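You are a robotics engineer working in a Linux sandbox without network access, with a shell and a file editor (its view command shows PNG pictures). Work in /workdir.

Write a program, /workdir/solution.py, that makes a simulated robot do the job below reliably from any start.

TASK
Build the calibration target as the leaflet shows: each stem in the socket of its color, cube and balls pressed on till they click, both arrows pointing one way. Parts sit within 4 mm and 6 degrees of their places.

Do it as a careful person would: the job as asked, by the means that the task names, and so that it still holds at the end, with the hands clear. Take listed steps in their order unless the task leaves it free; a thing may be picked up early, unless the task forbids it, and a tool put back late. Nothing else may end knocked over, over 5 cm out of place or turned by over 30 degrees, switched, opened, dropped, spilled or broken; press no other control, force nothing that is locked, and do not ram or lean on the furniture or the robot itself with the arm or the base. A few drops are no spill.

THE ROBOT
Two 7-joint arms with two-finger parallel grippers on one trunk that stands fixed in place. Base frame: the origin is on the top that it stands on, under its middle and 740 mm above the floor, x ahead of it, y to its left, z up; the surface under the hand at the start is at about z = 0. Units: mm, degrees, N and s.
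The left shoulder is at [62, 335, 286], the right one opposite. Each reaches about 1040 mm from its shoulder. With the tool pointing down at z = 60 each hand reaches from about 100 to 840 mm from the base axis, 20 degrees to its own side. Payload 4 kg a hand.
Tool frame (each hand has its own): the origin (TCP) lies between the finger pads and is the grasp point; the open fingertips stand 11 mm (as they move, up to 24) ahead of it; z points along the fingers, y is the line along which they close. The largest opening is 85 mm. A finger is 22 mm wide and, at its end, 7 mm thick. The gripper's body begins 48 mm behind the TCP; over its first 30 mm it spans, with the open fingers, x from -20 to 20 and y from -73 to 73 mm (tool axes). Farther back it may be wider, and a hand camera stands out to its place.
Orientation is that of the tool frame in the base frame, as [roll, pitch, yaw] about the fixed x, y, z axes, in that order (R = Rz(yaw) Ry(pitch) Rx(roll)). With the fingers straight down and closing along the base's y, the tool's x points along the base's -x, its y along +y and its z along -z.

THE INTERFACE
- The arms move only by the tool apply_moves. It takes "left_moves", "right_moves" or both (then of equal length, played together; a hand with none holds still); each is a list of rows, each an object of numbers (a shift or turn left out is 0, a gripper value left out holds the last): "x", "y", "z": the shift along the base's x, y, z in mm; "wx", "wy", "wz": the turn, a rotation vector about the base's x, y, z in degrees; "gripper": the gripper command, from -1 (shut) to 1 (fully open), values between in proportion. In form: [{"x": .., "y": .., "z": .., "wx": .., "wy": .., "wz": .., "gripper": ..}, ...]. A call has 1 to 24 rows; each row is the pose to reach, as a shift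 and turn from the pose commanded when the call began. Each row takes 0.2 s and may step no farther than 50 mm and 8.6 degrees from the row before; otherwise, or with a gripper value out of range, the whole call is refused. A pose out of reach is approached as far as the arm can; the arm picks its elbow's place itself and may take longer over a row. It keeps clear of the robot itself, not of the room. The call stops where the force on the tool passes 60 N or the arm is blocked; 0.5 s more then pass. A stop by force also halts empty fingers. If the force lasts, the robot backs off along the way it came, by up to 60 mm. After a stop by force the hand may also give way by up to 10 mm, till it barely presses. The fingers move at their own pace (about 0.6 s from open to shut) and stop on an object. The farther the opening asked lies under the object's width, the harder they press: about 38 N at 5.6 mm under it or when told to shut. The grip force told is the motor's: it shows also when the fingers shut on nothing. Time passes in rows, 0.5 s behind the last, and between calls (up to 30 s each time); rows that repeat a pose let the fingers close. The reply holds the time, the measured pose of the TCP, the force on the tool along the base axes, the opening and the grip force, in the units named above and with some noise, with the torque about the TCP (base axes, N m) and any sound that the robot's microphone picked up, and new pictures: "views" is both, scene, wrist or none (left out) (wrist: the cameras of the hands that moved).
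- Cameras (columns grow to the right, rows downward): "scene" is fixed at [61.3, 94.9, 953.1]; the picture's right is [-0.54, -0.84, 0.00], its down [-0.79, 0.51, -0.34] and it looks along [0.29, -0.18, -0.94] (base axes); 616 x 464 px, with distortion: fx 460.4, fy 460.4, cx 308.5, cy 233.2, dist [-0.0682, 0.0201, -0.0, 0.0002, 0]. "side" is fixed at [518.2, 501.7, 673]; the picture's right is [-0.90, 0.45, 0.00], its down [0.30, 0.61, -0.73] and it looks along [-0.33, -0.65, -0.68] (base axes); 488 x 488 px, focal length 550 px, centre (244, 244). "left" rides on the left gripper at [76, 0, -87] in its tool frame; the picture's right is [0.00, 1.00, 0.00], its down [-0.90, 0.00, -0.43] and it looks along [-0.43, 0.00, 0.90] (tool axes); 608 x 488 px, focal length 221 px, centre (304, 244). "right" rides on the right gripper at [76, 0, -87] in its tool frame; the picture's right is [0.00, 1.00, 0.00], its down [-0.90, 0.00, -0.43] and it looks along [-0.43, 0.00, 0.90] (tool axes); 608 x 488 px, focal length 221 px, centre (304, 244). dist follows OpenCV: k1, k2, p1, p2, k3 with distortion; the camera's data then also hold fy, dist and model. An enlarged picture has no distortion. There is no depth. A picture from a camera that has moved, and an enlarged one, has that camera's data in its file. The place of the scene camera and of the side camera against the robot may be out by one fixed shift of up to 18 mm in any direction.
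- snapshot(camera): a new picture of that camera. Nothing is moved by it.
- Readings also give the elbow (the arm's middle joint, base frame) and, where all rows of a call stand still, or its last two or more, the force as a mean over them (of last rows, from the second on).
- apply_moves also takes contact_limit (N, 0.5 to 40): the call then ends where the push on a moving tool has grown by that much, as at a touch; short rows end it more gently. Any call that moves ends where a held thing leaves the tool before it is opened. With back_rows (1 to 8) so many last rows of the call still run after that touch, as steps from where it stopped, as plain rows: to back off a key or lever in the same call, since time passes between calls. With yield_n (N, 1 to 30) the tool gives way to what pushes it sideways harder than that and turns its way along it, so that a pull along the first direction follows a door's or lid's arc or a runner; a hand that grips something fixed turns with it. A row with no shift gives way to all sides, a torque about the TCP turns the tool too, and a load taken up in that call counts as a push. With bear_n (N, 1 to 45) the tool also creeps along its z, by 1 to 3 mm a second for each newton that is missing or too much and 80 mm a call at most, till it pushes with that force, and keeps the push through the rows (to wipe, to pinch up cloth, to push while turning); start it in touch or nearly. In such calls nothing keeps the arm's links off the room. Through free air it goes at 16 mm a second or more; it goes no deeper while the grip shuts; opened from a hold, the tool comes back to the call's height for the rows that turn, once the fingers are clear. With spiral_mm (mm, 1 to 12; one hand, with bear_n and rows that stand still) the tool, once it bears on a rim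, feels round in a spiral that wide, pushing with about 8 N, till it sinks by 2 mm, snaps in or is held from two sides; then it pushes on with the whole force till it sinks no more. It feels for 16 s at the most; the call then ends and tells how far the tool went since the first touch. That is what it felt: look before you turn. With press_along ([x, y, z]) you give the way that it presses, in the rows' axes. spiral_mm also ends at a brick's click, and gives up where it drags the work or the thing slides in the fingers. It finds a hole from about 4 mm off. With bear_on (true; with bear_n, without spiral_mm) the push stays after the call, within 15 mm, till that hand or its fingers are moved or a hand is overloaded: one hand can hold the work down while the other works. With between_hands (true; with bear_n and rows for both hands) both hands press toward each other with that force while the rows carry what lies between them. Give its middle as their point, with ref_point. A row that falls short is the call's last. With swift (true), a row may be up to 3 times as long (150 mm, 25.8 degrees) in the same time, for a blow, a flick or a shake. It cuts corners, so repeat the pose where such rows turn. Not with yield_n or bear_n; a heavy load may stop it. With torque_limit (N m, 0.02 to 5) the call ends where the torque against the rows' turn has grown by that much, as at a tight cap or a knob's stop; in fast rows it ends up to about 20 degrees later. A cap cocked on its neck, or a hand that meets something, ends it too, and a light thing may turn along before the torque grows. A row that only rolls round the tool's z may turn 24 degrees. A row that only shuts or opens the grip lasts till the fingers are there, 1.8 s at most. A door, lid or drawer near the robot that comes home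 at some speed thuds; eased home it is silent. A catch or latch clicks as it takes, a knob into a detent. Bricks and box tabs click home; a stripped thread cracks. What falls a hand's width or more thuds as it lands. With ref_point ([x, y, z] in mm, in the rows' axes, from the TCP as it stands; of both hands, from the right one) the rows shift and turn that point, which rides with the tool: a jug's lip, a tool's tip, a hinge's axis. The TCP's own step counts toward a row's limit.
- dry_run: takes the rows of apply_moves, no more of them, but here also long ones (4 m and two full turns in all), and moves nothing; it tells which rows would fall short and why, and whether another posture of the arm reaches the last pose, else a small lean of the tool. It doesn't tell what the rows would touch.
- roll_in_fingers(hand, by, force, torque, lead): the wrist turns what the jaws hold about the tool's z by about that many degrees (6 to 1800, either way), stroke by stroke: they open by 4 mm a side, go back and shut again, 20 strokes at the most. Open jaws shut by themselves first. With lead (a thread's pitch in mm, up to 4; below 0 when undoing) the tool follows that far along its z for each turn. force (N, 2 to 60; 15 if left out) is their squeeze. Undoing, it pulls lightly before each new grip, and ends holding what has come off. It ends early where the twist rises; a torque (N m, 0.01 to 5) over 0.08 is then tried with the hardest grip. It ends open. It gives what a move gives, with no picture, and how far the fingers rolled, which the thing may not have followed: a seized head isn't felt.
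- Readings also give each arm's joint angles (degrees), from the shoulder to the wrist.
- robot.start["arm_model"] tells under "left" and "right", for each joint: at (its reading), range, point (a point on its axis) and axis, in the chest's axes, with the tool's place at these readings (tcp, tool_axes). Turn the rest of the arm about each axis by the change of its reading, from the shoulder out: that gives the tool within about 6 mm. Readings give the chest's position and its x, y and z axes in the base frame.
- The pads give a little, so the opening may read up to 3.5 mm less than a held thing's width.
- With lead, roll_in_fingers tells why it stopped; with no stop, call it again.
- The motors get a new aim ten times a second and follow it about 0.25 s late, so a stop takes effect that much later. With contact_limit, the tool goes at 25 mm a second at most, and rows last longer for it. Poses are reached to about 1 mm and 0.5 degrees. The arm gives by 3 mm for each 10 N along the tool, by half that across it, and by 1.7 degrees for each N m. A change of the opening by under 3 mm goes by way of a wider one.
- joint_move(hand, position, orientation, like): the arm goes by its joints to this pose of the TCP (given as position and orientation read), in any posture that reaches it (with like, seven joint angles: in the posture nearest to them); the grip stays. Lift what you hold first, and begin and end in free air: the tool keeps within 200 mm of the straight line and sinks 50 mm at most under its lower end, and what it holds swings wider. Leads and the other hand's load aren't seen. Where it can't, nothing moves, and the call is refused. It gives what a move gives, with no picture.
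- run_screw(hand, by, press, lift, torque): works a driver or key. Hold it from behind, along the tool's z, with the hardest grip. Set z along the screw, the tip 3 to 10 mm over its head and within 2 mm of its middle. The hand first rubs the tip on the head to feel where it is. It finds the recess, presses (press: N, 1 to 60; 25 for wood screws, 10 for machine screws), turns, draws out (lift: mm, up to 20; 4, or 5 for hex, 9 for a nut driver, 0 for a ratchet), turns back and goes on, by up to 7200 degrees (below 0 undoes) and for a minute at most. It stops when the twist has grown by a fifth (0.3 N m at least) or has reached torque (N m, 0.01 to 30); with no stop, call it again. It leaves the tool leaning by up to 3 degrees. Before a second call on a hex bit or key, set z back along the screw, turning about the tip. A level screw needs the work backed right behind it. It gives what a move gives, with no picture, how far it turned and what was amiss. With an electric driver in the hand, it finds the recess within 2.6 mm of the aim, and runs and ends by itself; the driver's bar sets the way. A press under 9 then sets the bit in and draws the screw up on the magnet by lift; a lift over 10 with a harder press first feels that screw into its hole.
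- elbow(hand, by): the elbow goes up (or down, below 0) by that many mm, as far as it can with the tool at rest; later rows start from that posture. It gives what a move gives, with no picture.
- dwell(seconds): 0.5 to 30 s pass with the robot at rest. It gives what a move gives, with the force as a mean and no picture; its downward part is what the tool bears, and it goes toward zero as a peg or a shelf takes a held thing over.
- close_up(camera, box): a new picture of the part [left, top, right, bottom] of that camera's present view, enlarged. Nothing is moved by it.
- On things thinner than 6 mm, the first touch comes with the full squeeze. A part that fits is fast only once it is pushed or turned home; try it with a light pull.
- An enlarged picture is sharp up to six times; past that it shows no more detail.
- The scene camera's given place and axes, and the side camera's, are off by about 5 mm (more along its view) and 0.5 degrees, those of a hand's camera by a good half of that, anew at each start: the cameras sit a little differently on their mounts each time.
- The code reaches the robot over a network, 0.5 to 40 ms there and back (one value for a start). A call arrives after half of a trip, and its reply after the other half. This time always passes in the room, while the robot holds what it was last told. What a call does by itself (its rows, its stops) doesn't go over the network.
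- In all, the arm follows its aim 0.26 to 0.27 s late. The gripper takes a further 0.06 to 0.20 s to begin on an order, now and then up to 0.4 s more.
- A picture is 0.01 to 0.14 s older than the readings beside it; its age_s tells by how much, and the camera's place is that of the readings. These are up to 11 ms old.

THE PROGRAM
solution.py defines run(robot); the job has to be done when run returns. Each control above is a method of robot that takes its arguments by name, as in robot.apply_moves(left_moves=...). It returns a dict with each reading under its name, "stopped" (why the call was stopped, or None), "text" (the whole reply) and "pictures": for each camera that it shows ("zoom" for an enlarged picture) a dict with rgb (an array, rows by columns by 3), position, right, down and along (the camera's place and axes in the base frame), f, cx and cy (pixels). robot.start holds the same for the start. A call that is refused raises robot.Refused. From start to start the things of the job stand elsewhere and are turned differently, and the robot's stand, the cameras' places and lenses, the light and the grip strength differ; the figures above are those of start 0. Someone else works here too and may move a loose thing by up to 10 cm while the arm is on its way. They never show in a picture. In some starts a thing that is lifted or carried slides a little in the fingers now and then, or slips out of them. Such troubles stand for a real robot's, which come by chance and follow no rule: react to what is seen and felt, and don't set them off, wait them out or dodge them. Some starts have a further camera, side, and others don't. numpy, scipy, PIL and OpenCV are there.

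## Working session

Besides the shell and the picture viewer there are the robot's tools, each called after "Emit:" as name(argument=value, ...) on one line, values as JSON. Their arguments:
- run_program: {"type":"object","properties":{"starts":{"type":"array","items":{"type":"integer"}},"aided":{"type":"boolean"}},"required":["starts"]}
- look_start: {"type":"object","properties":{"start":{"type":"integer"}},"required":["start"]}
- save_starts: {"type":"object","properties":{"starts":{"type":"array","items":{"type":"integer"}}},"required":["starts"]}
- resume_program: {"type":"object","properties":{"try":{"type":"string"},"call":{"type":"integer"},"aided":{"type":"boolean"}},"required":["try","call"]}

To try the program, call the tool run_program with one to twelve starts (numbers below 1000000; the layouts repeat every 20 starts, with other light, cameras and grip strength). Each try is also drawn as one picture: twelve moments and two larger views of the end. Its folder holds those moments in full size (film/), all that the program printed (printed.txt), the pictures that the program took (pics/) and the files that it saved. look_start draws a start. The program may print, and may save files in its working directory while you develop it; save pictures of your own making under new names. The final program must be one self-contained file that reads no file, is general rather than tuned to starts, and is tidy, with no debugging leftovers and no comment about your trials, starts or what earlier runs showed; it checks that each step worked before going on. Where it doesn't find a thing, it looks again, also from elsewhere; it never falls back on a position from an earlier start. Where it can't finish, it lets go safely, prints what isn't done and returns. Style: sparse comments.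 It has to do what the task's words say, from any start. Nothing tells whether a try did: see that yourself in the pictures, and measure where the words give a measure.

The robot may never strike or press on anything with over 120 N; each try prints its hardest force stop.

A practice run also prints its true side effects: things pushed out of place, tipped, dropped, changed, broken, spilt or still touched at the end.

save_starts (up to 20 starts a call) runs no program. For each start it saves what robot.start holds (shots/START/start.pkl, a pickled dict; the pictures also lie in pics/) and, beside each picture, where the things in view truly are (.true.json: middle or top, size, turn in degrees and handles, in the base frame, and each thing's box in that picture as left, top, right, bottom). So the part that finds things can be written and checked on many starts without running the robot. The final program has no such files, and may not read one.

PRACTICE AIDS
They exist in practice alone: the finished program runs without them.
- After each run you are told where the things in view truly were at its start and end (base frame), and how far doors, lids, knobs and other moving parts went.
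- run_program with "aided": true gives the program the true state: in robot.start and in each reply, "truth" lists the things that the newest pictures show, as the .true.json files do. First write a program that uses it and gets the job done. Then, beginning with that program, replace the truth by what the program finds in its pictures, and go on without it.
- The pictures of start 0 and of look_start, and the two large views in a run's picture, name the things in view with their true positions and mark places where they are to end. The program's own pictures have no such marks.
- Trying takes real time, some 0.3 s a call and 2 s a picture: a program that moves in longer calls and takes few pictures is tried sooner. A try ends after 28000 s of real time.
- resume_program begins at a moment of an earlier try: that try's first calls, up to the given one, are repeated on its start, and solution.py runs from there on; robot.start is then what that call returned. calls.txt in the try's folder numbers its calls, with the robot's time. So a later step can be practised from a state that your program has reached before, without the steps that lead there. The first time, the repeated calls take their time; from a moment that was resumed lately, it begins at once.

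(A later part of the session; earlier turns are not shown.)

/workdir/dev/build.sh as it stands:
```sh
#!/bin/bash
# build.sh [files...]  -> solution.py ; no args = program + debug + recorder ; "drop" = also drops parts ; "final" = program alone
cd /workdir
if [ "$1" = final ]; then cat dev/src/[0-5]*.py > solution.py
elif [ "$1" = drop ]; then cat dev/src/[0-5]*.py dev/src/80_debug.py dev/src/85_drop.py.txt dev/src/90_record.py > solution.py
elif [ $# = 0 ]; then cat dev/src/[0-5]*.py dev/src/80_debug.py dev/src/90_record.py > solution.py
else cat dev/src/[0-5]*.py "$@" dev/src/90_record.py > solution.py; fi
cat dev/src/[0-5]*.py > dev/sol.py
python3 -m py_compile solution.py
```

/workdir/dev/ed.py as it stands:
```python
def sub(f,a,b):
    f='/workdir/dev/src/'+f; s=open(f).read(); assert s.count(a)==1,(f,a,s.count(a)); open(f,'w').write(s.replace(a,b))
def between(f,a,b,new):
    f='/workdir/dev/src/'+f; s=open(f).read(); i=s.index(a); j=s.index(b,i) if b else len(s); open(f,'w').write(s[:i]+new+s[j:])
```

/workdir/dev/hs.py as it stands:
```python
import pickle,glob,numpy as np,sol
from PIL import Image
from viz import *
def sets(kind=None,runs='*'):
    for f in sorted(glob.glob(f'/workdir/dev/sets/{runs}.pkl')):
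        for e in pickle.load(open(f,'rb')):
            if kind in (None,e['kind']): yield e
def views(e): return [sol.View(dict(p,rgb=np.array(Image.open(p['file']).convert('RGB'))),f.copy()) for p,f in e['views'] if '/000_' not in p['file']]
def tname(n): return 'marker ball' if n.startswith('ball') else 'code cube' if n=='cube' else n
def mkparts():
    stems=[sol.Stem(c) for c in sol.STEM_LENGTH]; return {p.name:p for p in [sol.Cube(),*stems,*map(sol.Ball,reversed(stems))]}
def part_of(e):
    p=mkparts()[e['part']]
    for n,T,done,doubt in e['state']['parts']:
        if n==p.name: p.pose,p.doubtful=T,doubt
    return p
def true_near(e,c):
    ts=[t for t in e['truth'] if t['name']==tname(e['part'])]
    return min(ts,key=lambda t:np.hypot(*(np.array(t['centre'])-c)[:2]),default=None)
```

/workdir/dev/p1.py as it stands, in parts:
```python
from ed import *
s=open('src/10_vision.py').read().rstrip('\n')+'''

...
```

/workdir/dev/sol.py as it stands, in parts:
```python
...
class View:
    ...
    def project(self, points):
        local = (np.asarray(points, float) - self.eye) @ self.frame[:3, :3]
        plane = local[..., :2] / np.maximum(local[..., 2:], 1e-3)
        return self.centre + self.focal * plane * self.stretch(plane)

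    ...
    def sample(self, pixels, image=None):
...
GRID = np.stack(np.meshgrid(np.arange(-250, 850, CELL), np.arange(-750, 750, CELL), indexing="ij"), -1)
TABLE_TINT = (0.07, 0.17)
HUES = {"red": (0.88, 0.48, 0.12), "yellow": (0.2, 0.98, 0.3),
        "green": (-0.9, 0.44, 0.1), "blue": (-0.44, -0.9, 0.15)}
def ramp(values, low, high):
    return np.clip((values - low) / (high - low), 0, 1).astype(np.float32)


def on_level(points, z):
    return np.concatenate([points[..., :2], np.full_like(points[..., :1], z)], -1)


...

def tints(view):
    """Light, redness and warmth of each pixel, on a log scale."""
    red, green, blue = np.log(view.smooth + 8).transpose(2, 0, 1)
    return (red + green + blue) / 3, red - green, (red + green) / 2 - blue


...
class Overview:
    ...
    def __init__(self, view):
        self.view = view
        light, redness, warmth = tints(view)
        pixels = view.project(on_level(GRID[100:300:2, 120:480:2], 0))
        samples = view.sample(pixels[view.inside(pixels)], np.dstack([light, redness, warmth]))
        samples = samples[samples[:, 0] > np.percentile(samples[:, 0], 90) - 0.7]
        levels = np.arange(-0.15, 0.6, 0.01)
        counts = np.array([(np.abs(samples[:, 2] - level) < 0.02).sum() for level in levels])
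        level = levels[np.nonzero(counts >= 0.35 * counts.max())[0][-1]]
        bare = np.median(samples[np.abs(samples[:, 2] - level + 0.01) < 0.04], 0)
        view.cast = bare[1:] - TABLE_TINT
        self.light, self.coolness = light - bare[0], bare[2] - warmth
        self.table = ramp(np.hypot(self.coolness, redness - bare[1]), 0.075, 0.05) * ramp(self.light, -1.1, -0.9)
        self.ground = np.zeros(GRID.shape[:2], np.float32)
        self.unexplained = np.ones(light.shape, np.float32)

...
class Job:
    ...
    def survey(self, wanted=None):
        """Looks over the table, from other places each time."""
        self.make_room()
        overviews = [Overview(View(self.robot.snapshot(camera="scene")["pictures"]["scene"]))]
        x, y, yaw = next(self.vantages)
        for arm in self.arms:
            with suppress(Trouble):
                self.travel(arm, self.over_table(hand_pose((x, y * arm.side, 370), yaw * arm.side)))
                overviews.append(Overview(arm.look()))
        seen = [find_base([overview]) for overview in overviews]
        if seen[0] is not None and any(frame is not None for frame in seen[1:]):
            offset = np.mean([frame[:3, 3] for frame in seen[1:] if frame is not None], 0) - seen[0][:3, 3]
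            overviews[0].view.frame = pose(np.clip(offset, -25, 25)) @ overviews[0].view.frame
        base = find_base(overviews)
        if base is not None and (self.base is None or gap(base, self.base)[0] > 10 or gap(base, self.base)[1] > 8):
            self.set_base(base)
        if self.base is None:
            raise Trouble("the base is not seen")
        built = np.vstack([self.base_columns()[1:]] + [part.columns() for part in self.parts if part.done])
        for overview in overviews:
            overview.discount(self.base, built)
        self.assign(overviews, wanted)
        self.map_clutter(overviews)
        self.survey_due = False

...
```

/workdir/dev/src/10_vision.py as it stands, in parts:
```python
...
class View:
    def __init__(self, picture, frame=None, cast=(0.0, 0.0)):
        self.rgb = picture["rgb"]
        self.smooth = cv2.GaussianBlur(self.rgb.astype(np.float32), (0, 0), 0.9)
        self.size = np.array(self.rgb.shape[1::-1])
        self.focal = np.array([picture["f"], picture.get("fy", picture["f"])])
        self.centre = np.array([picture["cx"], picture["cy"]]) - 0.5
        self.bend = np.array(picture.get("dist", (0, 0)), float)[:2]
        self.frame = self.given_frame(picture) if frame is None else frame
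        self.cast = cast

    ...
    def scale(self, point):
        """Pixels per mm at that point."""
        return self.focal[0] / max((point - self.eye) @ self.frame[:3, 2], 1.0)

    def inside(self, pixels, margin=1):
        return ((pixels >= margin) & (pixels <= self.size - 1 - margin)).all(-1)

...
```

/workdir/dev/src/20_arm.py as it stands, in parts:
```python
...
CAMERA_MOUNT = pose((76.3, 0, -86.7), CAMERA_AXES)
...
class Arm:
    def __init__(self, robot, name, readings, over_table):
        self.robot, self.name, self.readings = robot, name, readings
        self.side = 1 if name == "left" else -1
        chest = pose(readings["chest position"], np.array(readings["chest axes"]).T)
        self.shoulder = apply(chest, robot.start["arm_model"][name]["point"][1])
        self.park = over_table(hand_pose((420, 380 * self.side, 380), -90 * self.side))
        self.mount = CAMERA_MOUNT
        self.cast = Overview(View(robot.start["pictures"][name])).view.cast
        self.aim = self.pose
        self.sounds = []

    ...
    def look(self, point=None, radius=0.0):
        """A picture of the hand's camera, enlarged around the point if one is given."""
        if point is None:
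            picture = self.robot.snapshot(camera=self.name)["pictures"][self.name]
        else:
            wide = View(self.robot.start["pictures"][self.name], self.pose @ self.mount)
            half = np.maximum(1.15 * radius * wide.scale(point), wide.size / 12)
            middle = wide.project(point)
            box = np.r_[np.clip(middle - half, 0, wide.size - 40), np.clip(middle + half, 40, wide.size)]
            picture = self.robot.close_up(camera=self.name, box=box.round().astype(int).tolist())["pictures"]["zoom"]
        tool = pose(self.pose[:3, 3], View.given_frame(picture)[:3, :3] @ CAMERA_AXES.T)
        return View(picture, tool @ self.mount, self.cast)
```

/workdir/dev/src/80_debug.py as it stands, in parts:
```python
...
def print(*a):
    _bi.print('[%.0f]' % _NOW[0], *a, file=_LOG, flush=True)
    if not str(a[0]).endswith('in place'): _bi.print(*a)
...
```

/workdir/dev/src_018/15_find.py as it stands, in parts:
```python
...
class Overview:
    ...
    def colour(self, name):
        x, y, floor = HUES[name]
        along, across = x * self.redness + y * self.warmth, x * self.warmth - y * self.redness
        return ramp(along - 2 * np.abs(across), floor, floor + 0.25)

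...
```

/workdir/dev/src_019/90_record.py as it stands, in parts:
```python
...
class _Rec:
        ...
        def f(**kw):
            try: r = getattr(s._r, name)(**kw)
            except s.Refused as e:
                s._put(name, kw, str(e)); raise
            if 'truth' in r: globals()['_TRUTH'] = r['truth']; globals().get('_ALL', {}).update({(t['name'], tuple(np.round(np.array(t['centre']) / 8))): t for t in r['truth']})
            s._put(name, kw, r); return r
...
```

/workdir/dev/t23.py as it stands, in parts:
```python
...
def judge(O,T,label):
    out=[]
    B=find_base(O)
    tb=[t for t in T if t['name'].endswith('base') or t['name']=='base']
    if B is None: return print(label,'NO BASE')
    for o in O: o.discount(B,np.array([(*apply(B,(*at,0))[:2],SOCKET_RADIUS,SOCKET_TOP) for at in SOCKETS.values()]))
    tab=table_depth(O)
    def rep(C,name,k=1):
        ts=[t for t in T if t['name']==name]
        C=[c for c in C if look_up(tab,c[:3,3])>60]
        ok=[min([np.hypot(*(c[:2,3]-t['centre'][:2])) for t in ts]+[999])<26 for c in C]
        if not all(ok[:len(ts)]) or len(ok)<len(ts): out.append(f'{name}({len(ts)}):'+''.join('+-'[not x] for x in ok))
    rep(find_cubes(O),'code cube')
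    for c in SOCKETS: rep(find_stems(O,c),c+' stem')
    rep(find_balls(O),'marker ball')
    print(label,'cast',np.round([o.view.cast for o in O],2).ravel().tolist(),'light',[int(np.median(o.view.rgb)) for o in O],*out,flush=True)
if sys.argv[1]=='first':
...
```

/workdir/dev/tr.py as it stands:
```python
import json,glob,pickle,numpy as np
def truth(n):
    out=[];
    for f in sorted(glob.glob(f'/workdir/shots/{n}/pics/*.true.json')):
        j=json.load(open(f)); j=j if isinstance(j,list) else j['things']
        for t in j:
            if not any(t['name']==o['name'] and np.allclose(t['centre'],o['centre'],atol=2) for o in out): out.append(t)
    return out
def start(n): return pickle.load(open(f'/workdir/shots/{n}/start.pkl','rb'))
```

View /workdir/dev/m.png

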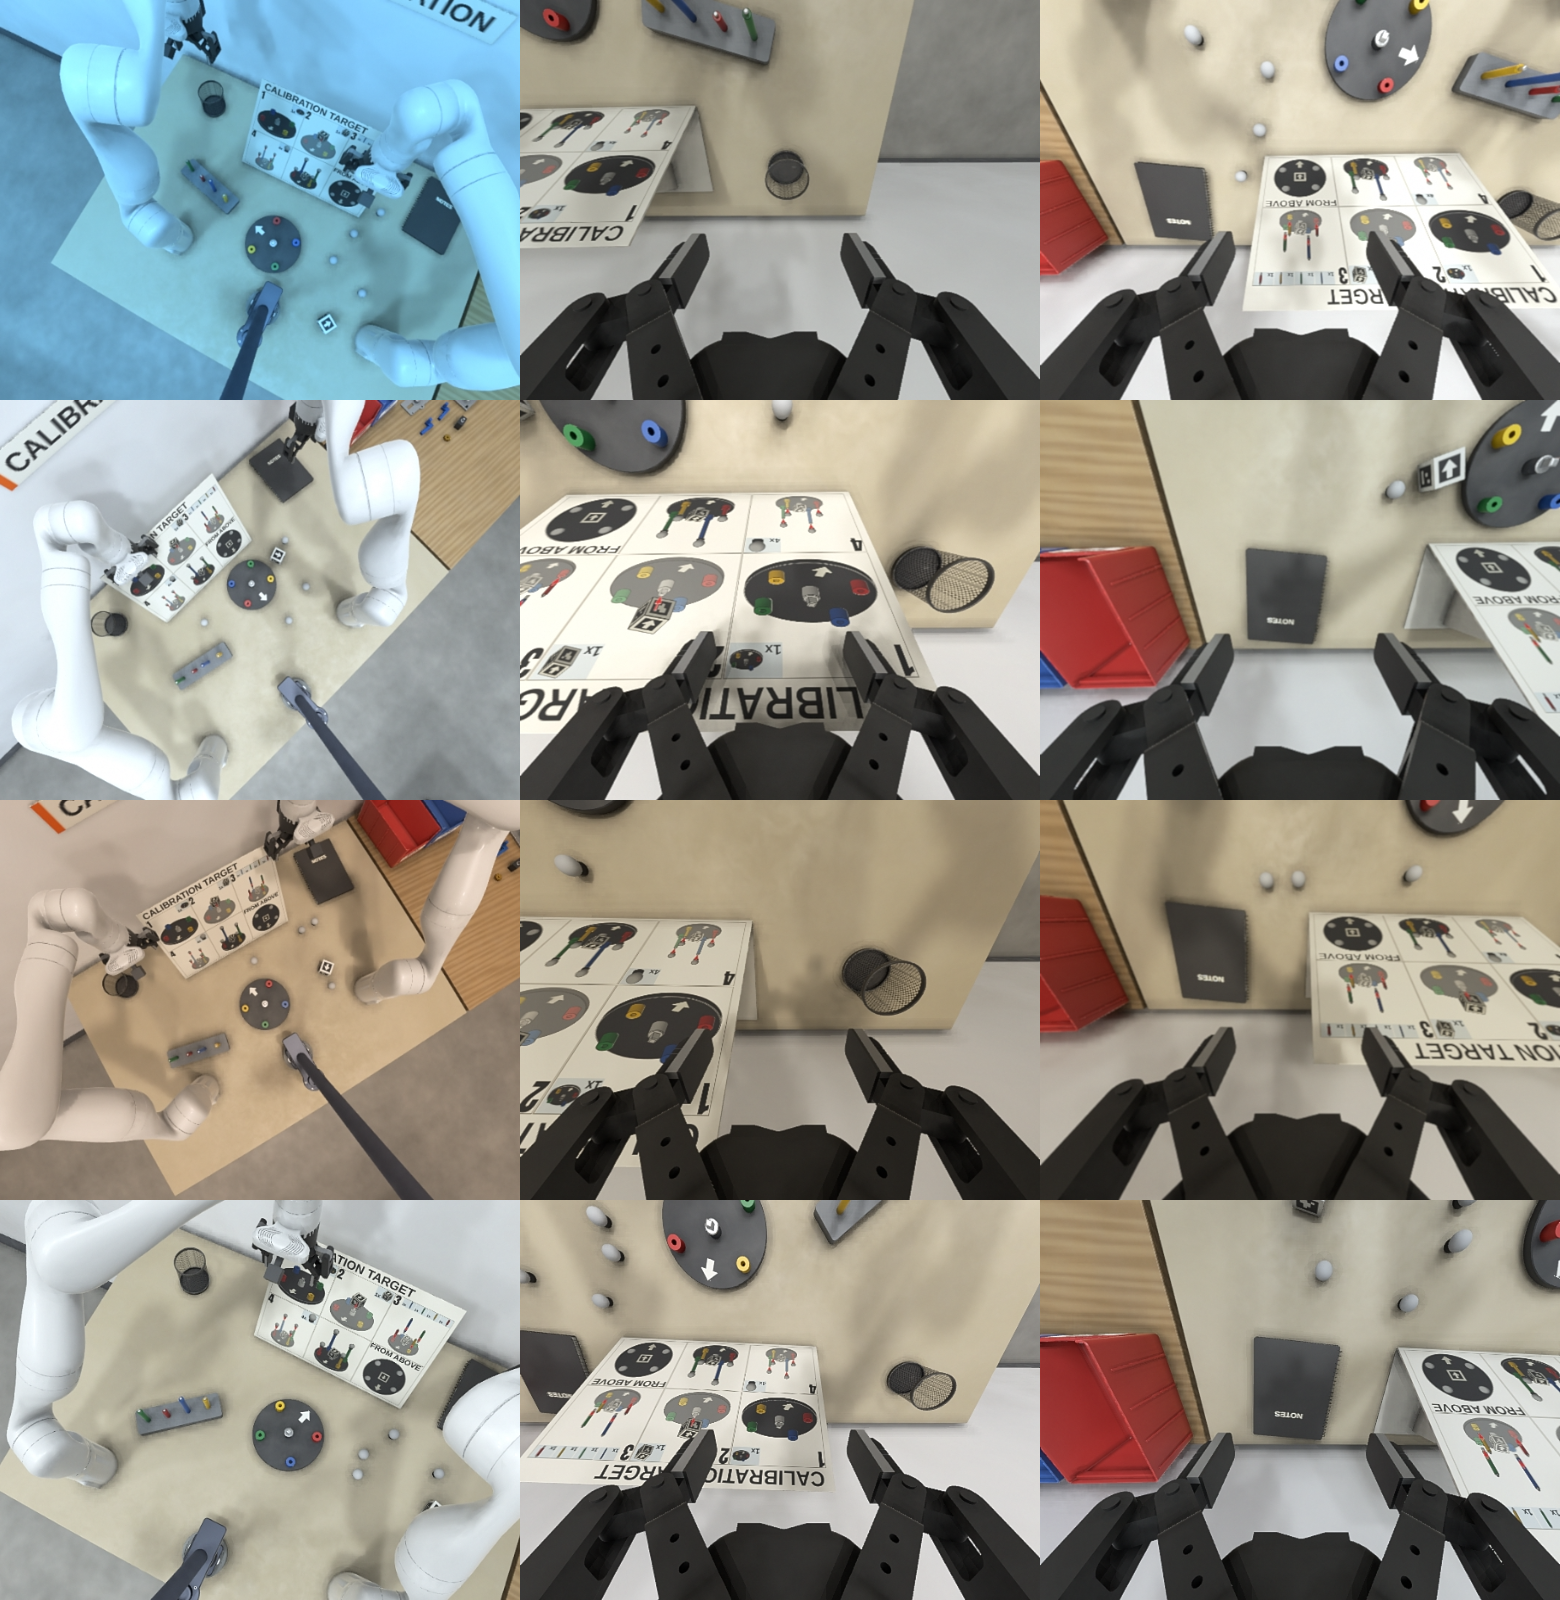

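Emit:
save_starts(starts=[160,161,162,163,164,165,166,167,168,169,170,171,172,173,174,175,176,177,178,179])

```text
shots/160: start.pkl, pics/000_scene.true.json, pics/000_right.true.json, pics/000_left.true.json, pics/000_side.true.json
shots/161: start.pkl, pics/000_scene.true.json, pics/000_right.true.json, pics/000_left.true.json, pics/000_side.true.json
shots/162: start.pkl, pics/000_scene.true.json, pics/000_right.true.json, pics/000_left.true.json, pics/000_side.true.json
shots/163: start.pkl, pics/000_scene.true.json, pics/000_right.true.json, pics/000_left.true.json, pics/000_side.true.json
shots/164: start.pkl, pics/000_scene.true.json, pics/000_right.true.json, pics/000_left.true.json, pics/000_side.true.json
shots/165: start.pkl, pics/000_scene.true.json, pics/000_right.true.json, pics/000_left.true.json, pics/000_side.true.json
shots/166: start.pkl, pics/000_scene.true.json, pics/000_right.true.json, pics/000_left.true.json, pics/000_side.true.json
shots/167: start.pkl, pics/000_scene.true.json, pics/000_right.true.json, pics/000_left.true.json, pics/000_side.true.json
shots/168: start.pkl, pics/000_scene.true.json, pics/000_right.true.json, pics/000_left.true.json, pics/000_side.true.json
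shots/169: start.pkl, pics/000_scene.true.json, pics/000_right.true.json, pics/000_left.true.json, pics/000_side.true.json
shots/170: start.pkl, pics/000_scene.true.json, pics/000_right.true.json, pics/000_left.true.json, pics/000_side.true.json
shots/171: start.pkl, pics/000_scene.true.json, pics/000_right.true.json, pics/000_left.true.json, pics/000_side.true.json
shots/172: start.pkl, pics/000_scene.true.json, pics/000_right.true.json, pics/000_left.true.json, pics/000_side.true.json
shots/173: start.pkl, pics/000_scene.true.json, pics/000_right.true.json, pics/000_left.true.json, pics/000_side.true.json
shots/174: start.pkl, pics/000_scene.true.json, pics/000_right.true.json, pics/000_left.true.json, pics/000_side.true.json
shots/175: start.pkl, pics/000_scene.true.json, pics/000_right.true.json, pics/000_left.true.json, pics/000_side.true.json
shots/176: start.pkl, pics/000_scene.true.json, pics/000_right.true.json, pics/000_left.true.json, pics/000_side.true.json
shots/177: start.pkl, pics/000_scene.true.json, pics/000_right.true.json, pics/000_left.true.json, pics/000_side.true.json
shots/178: start.pkl, pics/000_scene.true.json, pics/000_right.true.json, pics/000_left.true.json, pics/000_side.true.json
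shots/179: start.pkl, pics/000_scene.true.json, pics/000_right.true.json, pics/000_left.true.json, pics/000_side.true.json
```

Emit:
save_starts(starts=[180,181,182,183,184,185,186,187,188,189,190,191,192,193,194,195,196,197,198,199])

```text
shots/180: start.pkl, pics/000_scene.true.json, pics/000_right.true.json, pics/000_left.true.json, pics/000_side.true.json
shots/181: start.pkl, pics/000_scene.true.json, pics/000_right.true.json, pics/000_left.true.json, pics/000_side.true.json
shots/182: start.pkl, pics/000_scene.true.json, pics/000_right.true.json, pics/000_left.true.json, pics/000_side.true.json
shots/183: start.pkl, pics/000_scene.true.json, pics/000_right.true.json, pics/000_left.true.json, pics/000_side.true.json
shots/184: start.pkl, pics/000_scene.true.json, pics/000_right.true.json, pics/000_left.true.json, pics/000_side.true.json
shots/185: start.pkl, pics/000_scene.true.json, pics/000_right.true.json, pics/000_left.true.json, pics/000_side.true.json
shots/186: start.pkl, pics/000_scene.true.json, pics/000_right.true.json, pics/000_left.true.json, pics/000_side.true.json
shots/187: start.pkl, pics/000_scene.true.json, pics/000_right.true.json, pics/000_left.true.json, pics/000_side.true.json
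shots/188: start.pkl, pics/000_scene.true.json, pics/000_right.true.json, pics/000_left.true.json, pics/000_side.true.json
shots/189: start.pkl, pics/000_scene.true.json, pics/000_right.true.json, pics/000_left.true.json, pics/000_side.true.json
shots/190: start.pkl, pics/000_scene.true.json, pics/000_right.true.json, pics/000_left.true.json, pics/000_side.true.json
shots/191: start.pkl, pics/000_scene.true.json, pics/000_right.true.json, pics/000_left.true.json, pics/000_side.true.json
shots/192: start.pkl, pics/000_scene.true.json, pics/000_right.true.json, pics/000_left.true.json, pics/000_side.true.json
shots/193: start.pkl, pics/000_scene.true.json, pics/000_right.true.json, pics/000_left.true.json, pics/000_side.true.json
shots/194: start.pkl, pics/000_scene.true.json, pics/000_right.true.json, pics/000_left.true.json, pics/000_side.true.json
shots/195: start.pkl, pics/000_scene.true.json, pics/000_right.true.json, pics/000_left.true.json, pics/000_side.true.json
shots/196: start.pkl, pics/000_scene.true.json, pics/000_right.true.json, pics/000_left.true.json, pics/000_side.true.json
shots/197: start.pkl, pics/000_scene.true.json, pics/000_right.true.json, pics/000_left.true.json, pics/000_side.true.json
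shots/198: start.pkl, pics/000_scene.true.json, pics/000_right.true.json, pics/000_left.true.json, pics/000_side.true.json
shots/199: start.pkl, pics/000_scene.true.json, pics/000_right.true.json, pics/000_left.true.json, pics/000_side.true.json
```

Emit:
save_starts(starts=[200,201,202,203,204,205,206,207,208,209,210,211,212,213,214,215,216,217,218,219])

```text
shots/200: start.pkl, pics/000_scene.true.json, pics/000_right.true.json, pics/000_left.true.json, pics/000_side.true.json
shots/201: start.pkl, pics/000_scene.true.json, pics/000_right.true.json, pics/000_left.true.json, pics/000_side.true.json
shots/202: start.pkl, pics/000_scene.true.json, pics/000_right.true.json, pics/000_left.true.json, pics/000_side.true.json
shots/203: start.pkl, pics/000_scene.true.json, pics/000_right.true.json, pics/000_left.true.json, pics/000_side.true.json
shots/204: start.pkl, pics/000_scene.true.json, pics/000_right.true.json, pics/000_left.true.json, pics/000_side.true.json
shots/205: start.pkl, pics/000_scene.true.json, pics/000_right.true.json, pics/000_left.true.json, pics/000_side.true.json
shots/206: start.pkl, pics/000_scene.true.json, pics/000_right.true.json, pics/000_left.true.json, pics/000_side.true.json
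shots/207: start.pkl, pics/000_scene.true.json, pics/000_right.true.json, pics/000_left.true.json, pics/000_side.true.json
shots/208: start.pkl, pics/000_scene.true.json, pics/000_right.true.json, pics/000_left.true.json, pics/000_side.true.json
shots/209: start.pkl, pics/000_scene.true.json, pics/000_right.true.json, pics/000_left.true.json, pics/000_side.true.json
shots/210: start.pkl, pics/000_scene.true.json, pics/000_right.true.json, pics/000_left.true.json, pics/000_side.true.json
shots/211: start.pkl, pics/000_scene.true.json, pics/000_right.true.json, pics/000_left.true.json, pics/000_side.true.json
shots/212: start.pkl, pics/000_scene.true.json, pics/000_right.true.json, pics/000_left.true.json, pics/000_side.true.json
shots/213: start.pkl, pics/000_scene.true.json, pics/000_right.true.json, pics/000_left.true.json, pics/000_side.true.json
shots/214: start.pkl, pics/000_scene.true.json, pics/000_right.true.json, pics/000_left.true.json, pics/000_side.true.json
shots/215: start.pkl, pics/000_scene.true.json, pics/000_right.true.json, pics/000_left.true.json, pics/000_side.true.json
shots/216: start.pkl, pics/000_scene.true.json, pics/000_right.true.json, pics/000_left.true.json, pics/000_side.true.json
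shots/217: start.pkl, pics/000_scene.true.json, pics/000_right.true.json, pics/000_left.true.json, pics/000_side.true.json
shots/218: start.pkl, pics/000_scene.true.json, pics/000_right.true.json, pics/000_left.true.json, pics/000_side.true.json
shots/219: start.pkl, pics/000_scene.true.json, pics/000_right.true.json, pics/000_left.true.json, pics/000_side.true.json
```

Emit:
save_starts(starts=[220,221,222,223,224,225,226,227,228,229,230,231,232,233,234,235,236,237,238,239])

```text
shots/220: start.pkl, pics/000_scene.true.json, pics/000_right.true.json, pics/000_left.true.json, pics/000_side.true.json
shots/221: start.pkl, pics/000_scene.true.json, pics/000_right.true.json, pics/000_left.true.json, pics/000_side.true.json
shots/222: start.pkl, pics/000_scene.true.json, pics/000_right.true.json, pics/000_left.true.json, pics/000_side.true.json
shots/223: start.pkl, pics/000_scene.true.json, pics/000_right.true.json, pics/000_left.true.json, pics/000_side.true.json
shots/224: start.pkl, pics/000_scene.true.json, pics/000_right.true.json, pics/000_left.true.json, pics/000_side.true.json
shots/225: start.pkl, pics/000_scene.true.json, pics/000_right.true.json, pics/000_left.true.json, pics/000_side.true.json
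shots/226: start.pkl, pics/000_scene.true.json, pics/000_right.true.json, pics/000_left.true.json, pics/000_side.true.json
shots/227: start.pkl, pics/000_scene.true.json, pics/000_right.true.json, pics/000_left.true.json, pics/000_side.true.json
shots/228: start.pkl, pics/000_scene.true.json, pics/000_right.true.json, pics/000_left.true.json, pics/000_side.true.json
shots/229: start.pkl, pics/000_scene.true.json, pics/000_right.true.json, pics/000_left.true.json, pics/000_side.true.json
shots/230: start.pkl, pics/000_scene.true.json, pics/000_right.true.json, pics/000_left.true.json, pics/000_side.true.json
shots/231: start.pkl, pics/000_scene.true.json, pics/000_right.true.json, pics/000_left.true.json, pics/000_side.true.json
shots/232: start.pkl, pics/000_scene.true.json, pics/000_right.true.json, pics/000_left.true.json, pics/000_side.true.json
shots/233: start.pkl, pics/000_scene.true.json, pics/000_right.true.json, pics/000_left.true.json, pics/000_side.true.json
shots/234: start.pkl, pics/000_scene.true.json, pics/000_right.true.json, pics/000_left.true.json, pics/000_side.true.json
shots/235: start.pkl, pics/000_scene.true.json, pics/000_right.true.json, pics/000_left.true.json, pics/000_side.true.json
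shots/236: start.pkl, pics/000_scene.true.json, pics/000_right.true.json, pics/000_left.true.json, pics/000_side.true.json
shots/237: start.pkl, pics/000_scene.true.json, pics/000_right.true.json, pics/000_left.true.json, pics/000_side.true.json
shots/238: start.pkl, pics/000_scene.true.json, pics/000_right.true.json, pics/000_left.true.json, pics/000_side.true.json
shots/239: start.pkl, pics/000_scene.true.json, pics/000_right.true.json, pics/000_left.true.json, pics/000_side.true.json
```

```bash
cd /workdir/dev
cat > t24.py <<'E'
# picture statistics on true table pixels
from hs import *
from tr import *
import os
rows=[]
for n in sorted(int(d) for d in os.listdir('/workdir/shots')):
    s=start(n)
    for k,c in enumerate(('scene','left','right')):
        v=View(s['pictures'][c]); l,r,w=tints(v)
        g=v.rgb.astype(np.float32).mean(-1)
        noise=np.median(np.abs(cv2.Laplacian(g,cv2.CV_32F)))
        sharp=np.percentile(np.hypot(*np.gradient(g)),99.7)/np.percentile(g,90)
        rows.append((n,k,np.median(r),np.median(w),np.percentile(g,50),np.percentile(g,95),(v.rgb.max(-1)>=253).mean(),noise,sharp))
R=np.array(rows); np.save('sets/stats.npy',R)
np.set_printoptions(precision=2,suppress=True,linewidth=200)
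for j,name in enumerate('red warm med p95 sat noise sharp'.split()):
  for cam in ((0,),(1,2)):
    Q=R[np.isin(R[:,1],cam)]; o=np.argsort(Q[:,j+2]); f=lambda I:' '.join('%d%s:%.2f'%(Q[i,0],'slr'[int(Q[i,1])],Q[i,j+2]) for i in I)
    print(name,f(o[:4]),' | %.2f | '%np.median(Q[:,j+2]),f(o[-4:]))
E
python3 t24.py
```

```text
red 108s:-0.42 225s:-0.05 154s:-0.04 201s:-0.04  | 0.04 |  171s:0.10 143s:0.11 190s:0.13 166s:0.17
red 178r:-0.09 210r:-0.08 165r:-0.06 229l:-0.04  | 0.04 |  163l:0.12 164r:0.13 111r:0.14 130r:0.22
warm 108s:-0.39 225s:-0.05 201s:-0.04 154s:-0.03  | 0.09 |  171s:0.21 200s:0.21 192s:0.24 166s:0.27
warm 1l:-0.03 165r:-0.03 184r:-0.03 9l:-0.02  | 0.09 |  187r:0.22 211l:0.24 111r:0.25 130r:0.33
med 174s:130.00 173s:131.00 110s:133.67 198s:134.67  | 160.33 |  154s:184.00 227s:184.67 100s:187.00 155s:190.33
med 177r:115.33 119l:119.00 132r:120.33 183l:122.33  | 151.17 |  203r:192.67 186l:193.33 17l:195.00 193r:206.33
p95 174s:165.00 164s:169.67 110s:175.00 173s:175.33  | 210.33 |  133s:242.00 227s:246.67 154s:250.33 137s:251.00
p95 119l:154.67 177r:164.67 13l:173.33 191l:174.67  | 208.00 |  233r:251.33 186l:254.33 3r:254.33 193r:255.00
sat 0s:0.00 3s:0.00 7s:0.00 5s:0.00  | 0.00 |  225s:0.04 154s:0.08 137s:0.10 108s:0.18
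sat 16l:0.00 17r:0.00 100l:0.00 101l:0.00  | 0.00 |  186l:0.15 137r:0.18 17l:0.19 193r:0.46
noise 108s:2.33 211s:2.33 14s:2.33 7s:2.33  | 2.67 |  133s:3.00 155s:3.00 227s:3.00 112s:3.00
noise 212l:2.33 158l:2.33 148l:2.33 162l:2.33  | 2.67 |  156r:3.00 168l:3.00 233r:3.33 197l:3.33
sharp 234s:0.28 100s:0.29 165s:0.29 13s:0.30  | 0.38 |  107s:0.50 112s:0.51 171s:0.51 232s:0.52
sharp 124r:0.25 218l:0.28 196l:0.29 204l:0.29  | 0.44 |  181r:0.67 208r:0.68 124l:0.68 187r:0.69
```

```bash
cd /workdir/dev; python3 - <<'E'
from tr import *
from PIL import Image
import cv2
L=[(130,'right'),(166,'scene'),(193,'right'),(186,'left'),(137,'right'),(178,'right'),(124,'right'),(218,'left'),(119,'left')]
ims=[cv2.resize(start(n)['pictures'][c]['rgb'],(500,390)) for n,c in L]
Image.fromarray(np.vstack([np.hstack(ims[i:i+3]) for i in (0,3,6)])).save('m.png')
import sol
v=sol.View(start(108)['pictures']['scene'])
for p in [(400,300,0),(100,200,0),(300,-250,0),(50,0,0),(450,500,0)]:
    print(v.sample(v.project(np.array([p],float))))
E
```

```text
[[108.36602 159.87537 172.37488]]
[[127.1769  188.87164 207.36057]]
[[ 92.90325 138.68045 151.37738]]
[[ 69.75571 117.24388 167.20648]]
[[115.842606 171.13538  186.08875 ]]
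```

View /workdir/dev/m.png

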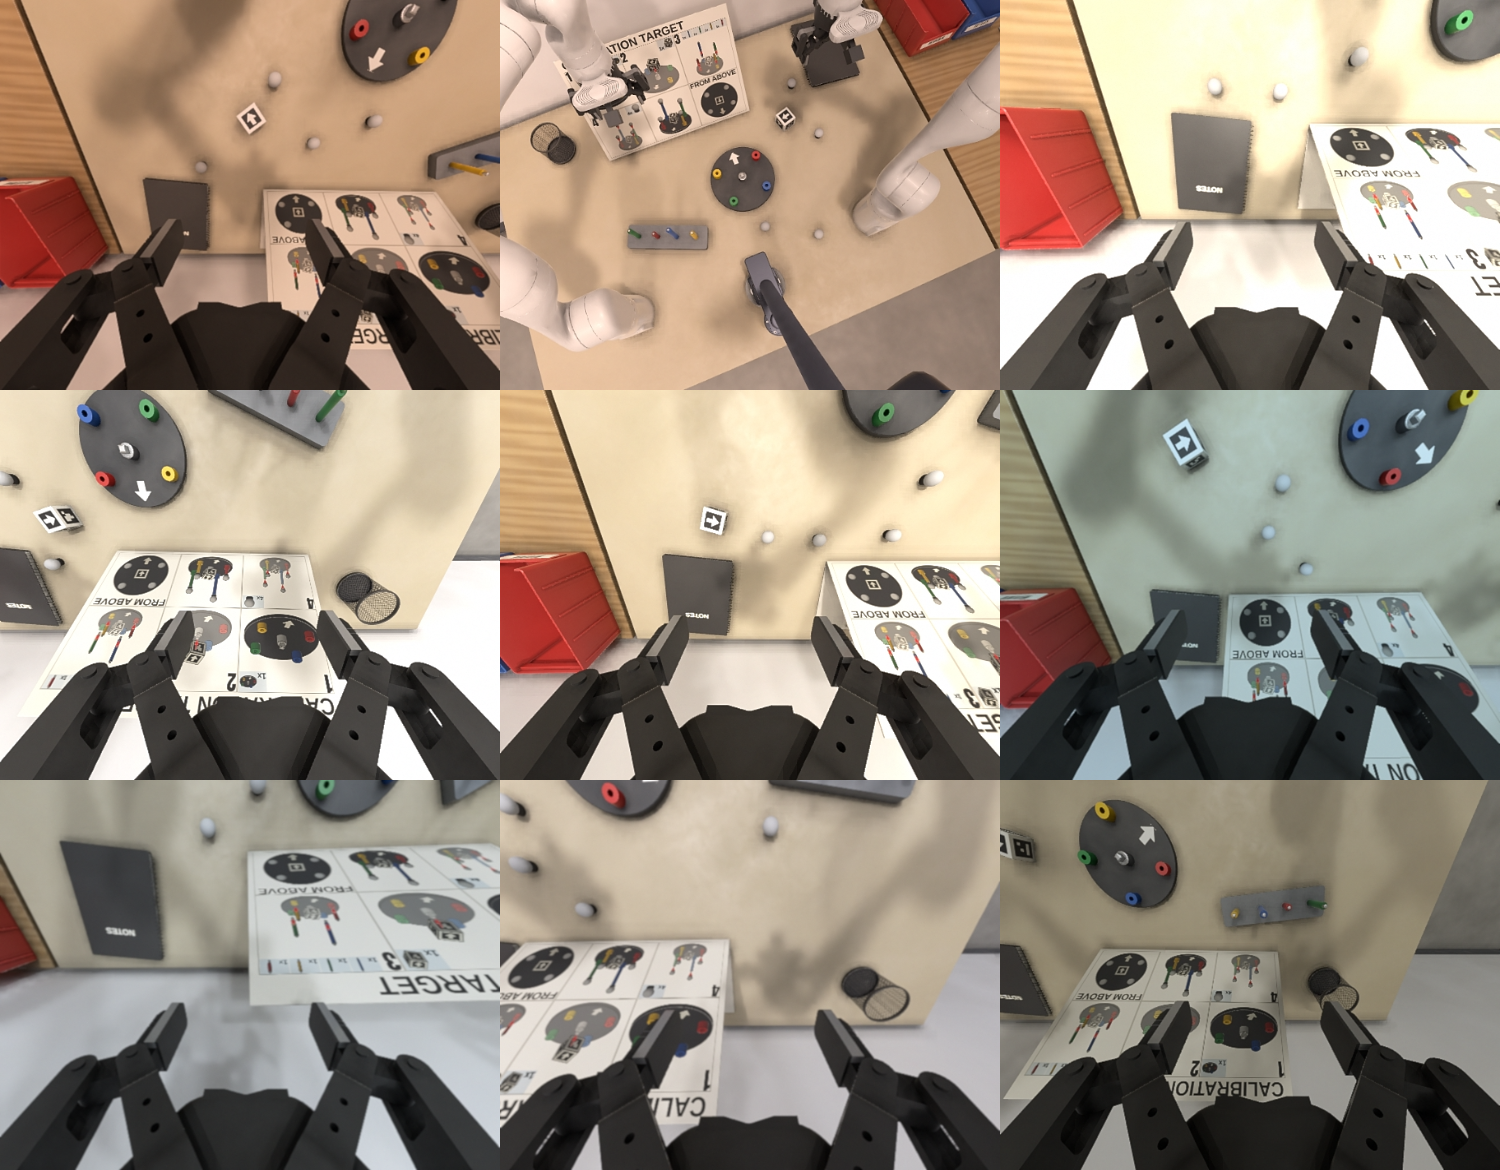

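```bash
cd /workdir/dev; cp -r src src_020; cat > p8.py <<'E'
from ed import *
sub('src/10_vision.py','def __init__(self, picture, frame=None, cast=(0.0, 0.0)):','def __init__(self, picture, frame=None, balance=1.0):')
sub('src/10_vision.py','self.cast = cast','self.balance = balance')
sub('src/15_find.py','TABLE_TINT = (0.07, 0.17)','TABLE_COLOUR = np.array([186.0, 173.0, 150.0])')
between('src/15_find.py','def tints(view):','        self.ground = np.zeros(GRID','''def tints(rgb):
    """Light, redness and warmth, on a log scale."""
    red, green, blue = np.moveaxis(np.log(rgb + 8), -1, 0)
    return np.array([(red + green + blue) / 3, red - green, (red + green) / 2 - blue], np.float32)


def coloured(view, name):
    """How surely each pixel has that colour."""
    _, redness, warmth = tints(view.smooth * view.balance)
    x, y, floor = HUES[name]
    return ramp(x * redness + y * warmth - 2 * np.abs(x * warmth - y * redness), floor, floor + 0.25)


def white_balance(view):
    """Gains that give the table, the warmest of the common tints, its usual colour."""
    pixels = view.project(on_level(GRID[100:300:2, 120:480:2], 0))
    samples = view.sample(pixels[view.inside(pixels)])
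    light, _, warmth = tints(samples)
    lit = light > np.percentile(light, 90) - 0.7
    levels = np.arange(-1, 1, 0.01)
    counts = (np.abs(warmth[lit] - levels[:, None]) < 0.02).sum(1)
    level = levels[counts >= 0.35 * counts.max()][-1]
    return TABLE_COLOUR / np.median(samples[lit & (np.abs(warmth - level + 0.01) < 0.04)], 0)


class Overview:
    """A wide picture, read for colours and laid out over the table."""

    def __init__(self, view):
        self.view = view
        view.balance = white_balance(view)
        self.light, redness, warmth = tints(view.smooth * view.balance) - tints(TABLE_COLOUR)[:, None, None]
        self.coolness = -warmth
        self.table = ramp(np.hypot(redness, warmth), 0.075, 0.05) * ramp(self.light, -1.1, -0.9)
''')
sub('src/15_find.py','np.ones(light.shape, np.float32)','np.ones_like(self.light)')
sub('src/20_arm.py','''        self.mount = CAMERA_MOUNT
        self.cast = Overview(View(robot.start["pictures"][name])).view.cast
''','''        self.mount, self.balance = CAMERA_MOUNT, 1.0
''')
sub('src/20_arm.py','self.mount, self.cast)','self.mount, self.balance)')
sub('src/40_job.py','''                overviews.append(Overview(arm.look()))
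''','''                overviews.append(Overview(arm.look()))
                arm.balance = overviews[-1].view.balance
''')
E
cat ed.py; python3 p8.py; ./build.sh; sed -n 25,70p src/15_find.py; sed -i "s/'cast',np.round(\[o.view.cast for o in O\],2).ravel().tolist(),'light',\[int(np.median(o.view.rgb)) for o in O\],//; s/^    print(label,\*out/    if out: print(label,*out/" t23.py; python3 -c "
import sol,numpy as np; print(sol.tints(sol.TABLE_COLOUR))"
(python3 t23.py first > /tmp/f.txt 2>&1 &) ; python3 t23.py 100 160 > /tmp/g.txt 2>&1; cat /tmp/f.txt /tmp/g.txt
```

```text
def sub(f,a,b):
    f='/workdir/dev/src/'+f; s=open(f).read(); assert s.count(a)==1,(f,a,s.count(a)); open(f,'w').write(s.replace(a,b))
def between(f,a,b,new):
    f='/workdir/dev/src/'+f; s=open(f).read(); i=s.index(a); j=s.index(b,i) if b else len(s); open(f,'w').write(s[:i]+new+s[j:])
def tints(view):
    """Light, redness and warmth of each pixel, on a log scale."""
    red, green, blue = np.log(view.smooth + 8).transpose(2, 0, 1)
    return (red + green + blue) / 3, red - green, (red + green) / 2 - blue


def coloured(view, name):
    """How surely each pixel has that colour, the camera's cast taken out."""
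    redness, warmth = (tint - cast for tint, cast in zip(tints(view)[1:], view.cast))
    x, y, floor = HUES[name]
    return ramp(x * redness + y * warmth - 2 * np.abs(x * warmth - y * redness), floor, floor + 0.25)


class Overview:
    """A wide picture, read for colours and laid out over the table."""

    def __init__(self, view):
        self.view = view
        light, redness, warmth = tints(view)
        pixels = view.project(on_level(GRID[100:300:2, 120:480:2], 0))
        samples = view.sample(pixels[view.inside(pixels)], np.dstack([light, redness, warmth]))
        samples = samples[samples[:, 0] > np.percentile(samples[:, 0], 90) - 0.7]
        levels = np.arange(-0.15, 0.6, 0.01)
        counts = np.array([(np.abs(samples[:, 2] - level) < 0.02).sum() for level in levels])
        level = levels[np.nonzero(counts >= 0.35 * counts.max())[0][-1]]
        bare = np.median(samples[np.abs(samples[:, 2] - level + 0.01) < 0.04], 0)
        view.cast = bare[1:] - TABLE_TINT
        self.light, self.coolness = light - bare[0], bare[2] - warmth
        self.table = ramp(np.hypot(self.coolness, redness - bare[1]), 0.075, 0.05) * ramp(self.light, -1.1, -0.9)
        self.ground = np.zeros(GRID.shape[:2], np.float32)
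        self.unexplained = np.ones(light.shape, np.float32)

    def discount(self, base, columns):
        """Lets the base count as bare ground and blanks the things in those columns."""
        self.ground = np.float32(np.linalg.norm(GRID - base[:2, 3], axis=-1) < DISC_RADIUS + 8)
        for x, y, radius, top in columns:
            point = np.array([x, y, top])
            cv2.circle(self.unexplained, self.view.project(point).round().astype(int).tolist(),
                       int(min(radius * self.view.scale(point), 99)) + 3, 0, -1)

    def layer(self, image, z, grid=GRID):
        pixels = self.view.project(on_level(grid, z))
        return self.view.sample(pixels, image) * self.view.inside(pixels)

    def bare_around(self, z, inner, outer):
        return round_mean(np.maximum(self.layer(self.table, z), self.ground), inner, outer)
103 red stem(1):---
104 marker ball(4):+-++++-
108 code cube(1): blue stem(1):-+-- marker ball(4):+++
124 marker ball(4):+++
125 code cube(1):
133 yellow stem(1):-+
134 red stem(1):-+
135 red stem(1):-+
137 blue stem(1): yellow stem(1):-+
140 code cube(1): blue stem(1):-+ yellow stem(1):-+-
143 blue stem(1): yellow stem(1):-
144 marker ball(4):+++-
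154 blue stem(1): green stem(1): yellow stem(1):-
157 blue stem(1): yellow stem(1):-+Traceback (most recent call last):
  File "/workdir/dev/p8.py", line 2, in <module>
    sub('src/10_vision.py','def __init__(self, picture, frame=None, cast=(0.0, 0.0)):','def __init__(self, picture, frame=None, balance=1.0):')
    ~~~^^^^^^^^^^^^^^^^^^^^^^^^^^^^^^^^^^^^^^^^^^^^^^^^^^^^^^^^^^^^^^^^^^^^^^^^^^^^^^^^^^^^^^^^^^^^^^^^^^^^^^^^^^^^^^^^^^^^^^^^^^^^^^^^^^^^^^^^
  File "/workdir/dev/ed.py", line 2, in sub
    f='/workdir/dev/src/'+f; s=open(f).read(); assert s.count(a)==1,(f,a,s.count(a)); open(f,'w').write(s.replace(a,b))
                               ~~~~^^^
FileNotFoundError: [Errno 2] No such file or directory: '/workdir/dev/src/src/10_vision.py'
Traceback (most recent call last):
  File "<string>", line 2, in <module>
    import sol,numpy as np; print(sol.tints(sol.TABLE_COLOUR))
                                            ^^^^^^^^^^^^^^^^
AttributeError: module 'sol' has no attribute 'TABLE_COLOUR'
```

```bash
cd /workdir/dev; sed -i "s#'src/#'#g" p8.py; python3 p8.py && ./build.sh && python3 -c "
import sol,numpy as np; print(sol.tints(sol.TABLE_COLOUR))"
(python3 t23.py first > /tmp/f.txt 2>&1 &) ; python3 t23.py 100 160 > /tmp/g.txt 2>&1; cat /tmp/f.txt; echo; cat /tmp/g.txt
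```

```text
[5.1763167  0.06936113 0.17058256]

103 red stem(1):---
104 marker ball(4):+-++++-
124 marker ball(4):+++
125 code cube(1):
135 red stem(1):-+
137 blue stem(1): yellow stem(1):-+
140 code cube(1): blue stem(1):-+ yellow stem(1):-+-
143 blue stem(1): yellow stem(1):-
144 marker ball(4):+++-
154 green stem(1): yellow stem(1):--
157 blue stem(1): yellow stem(1):-+
```

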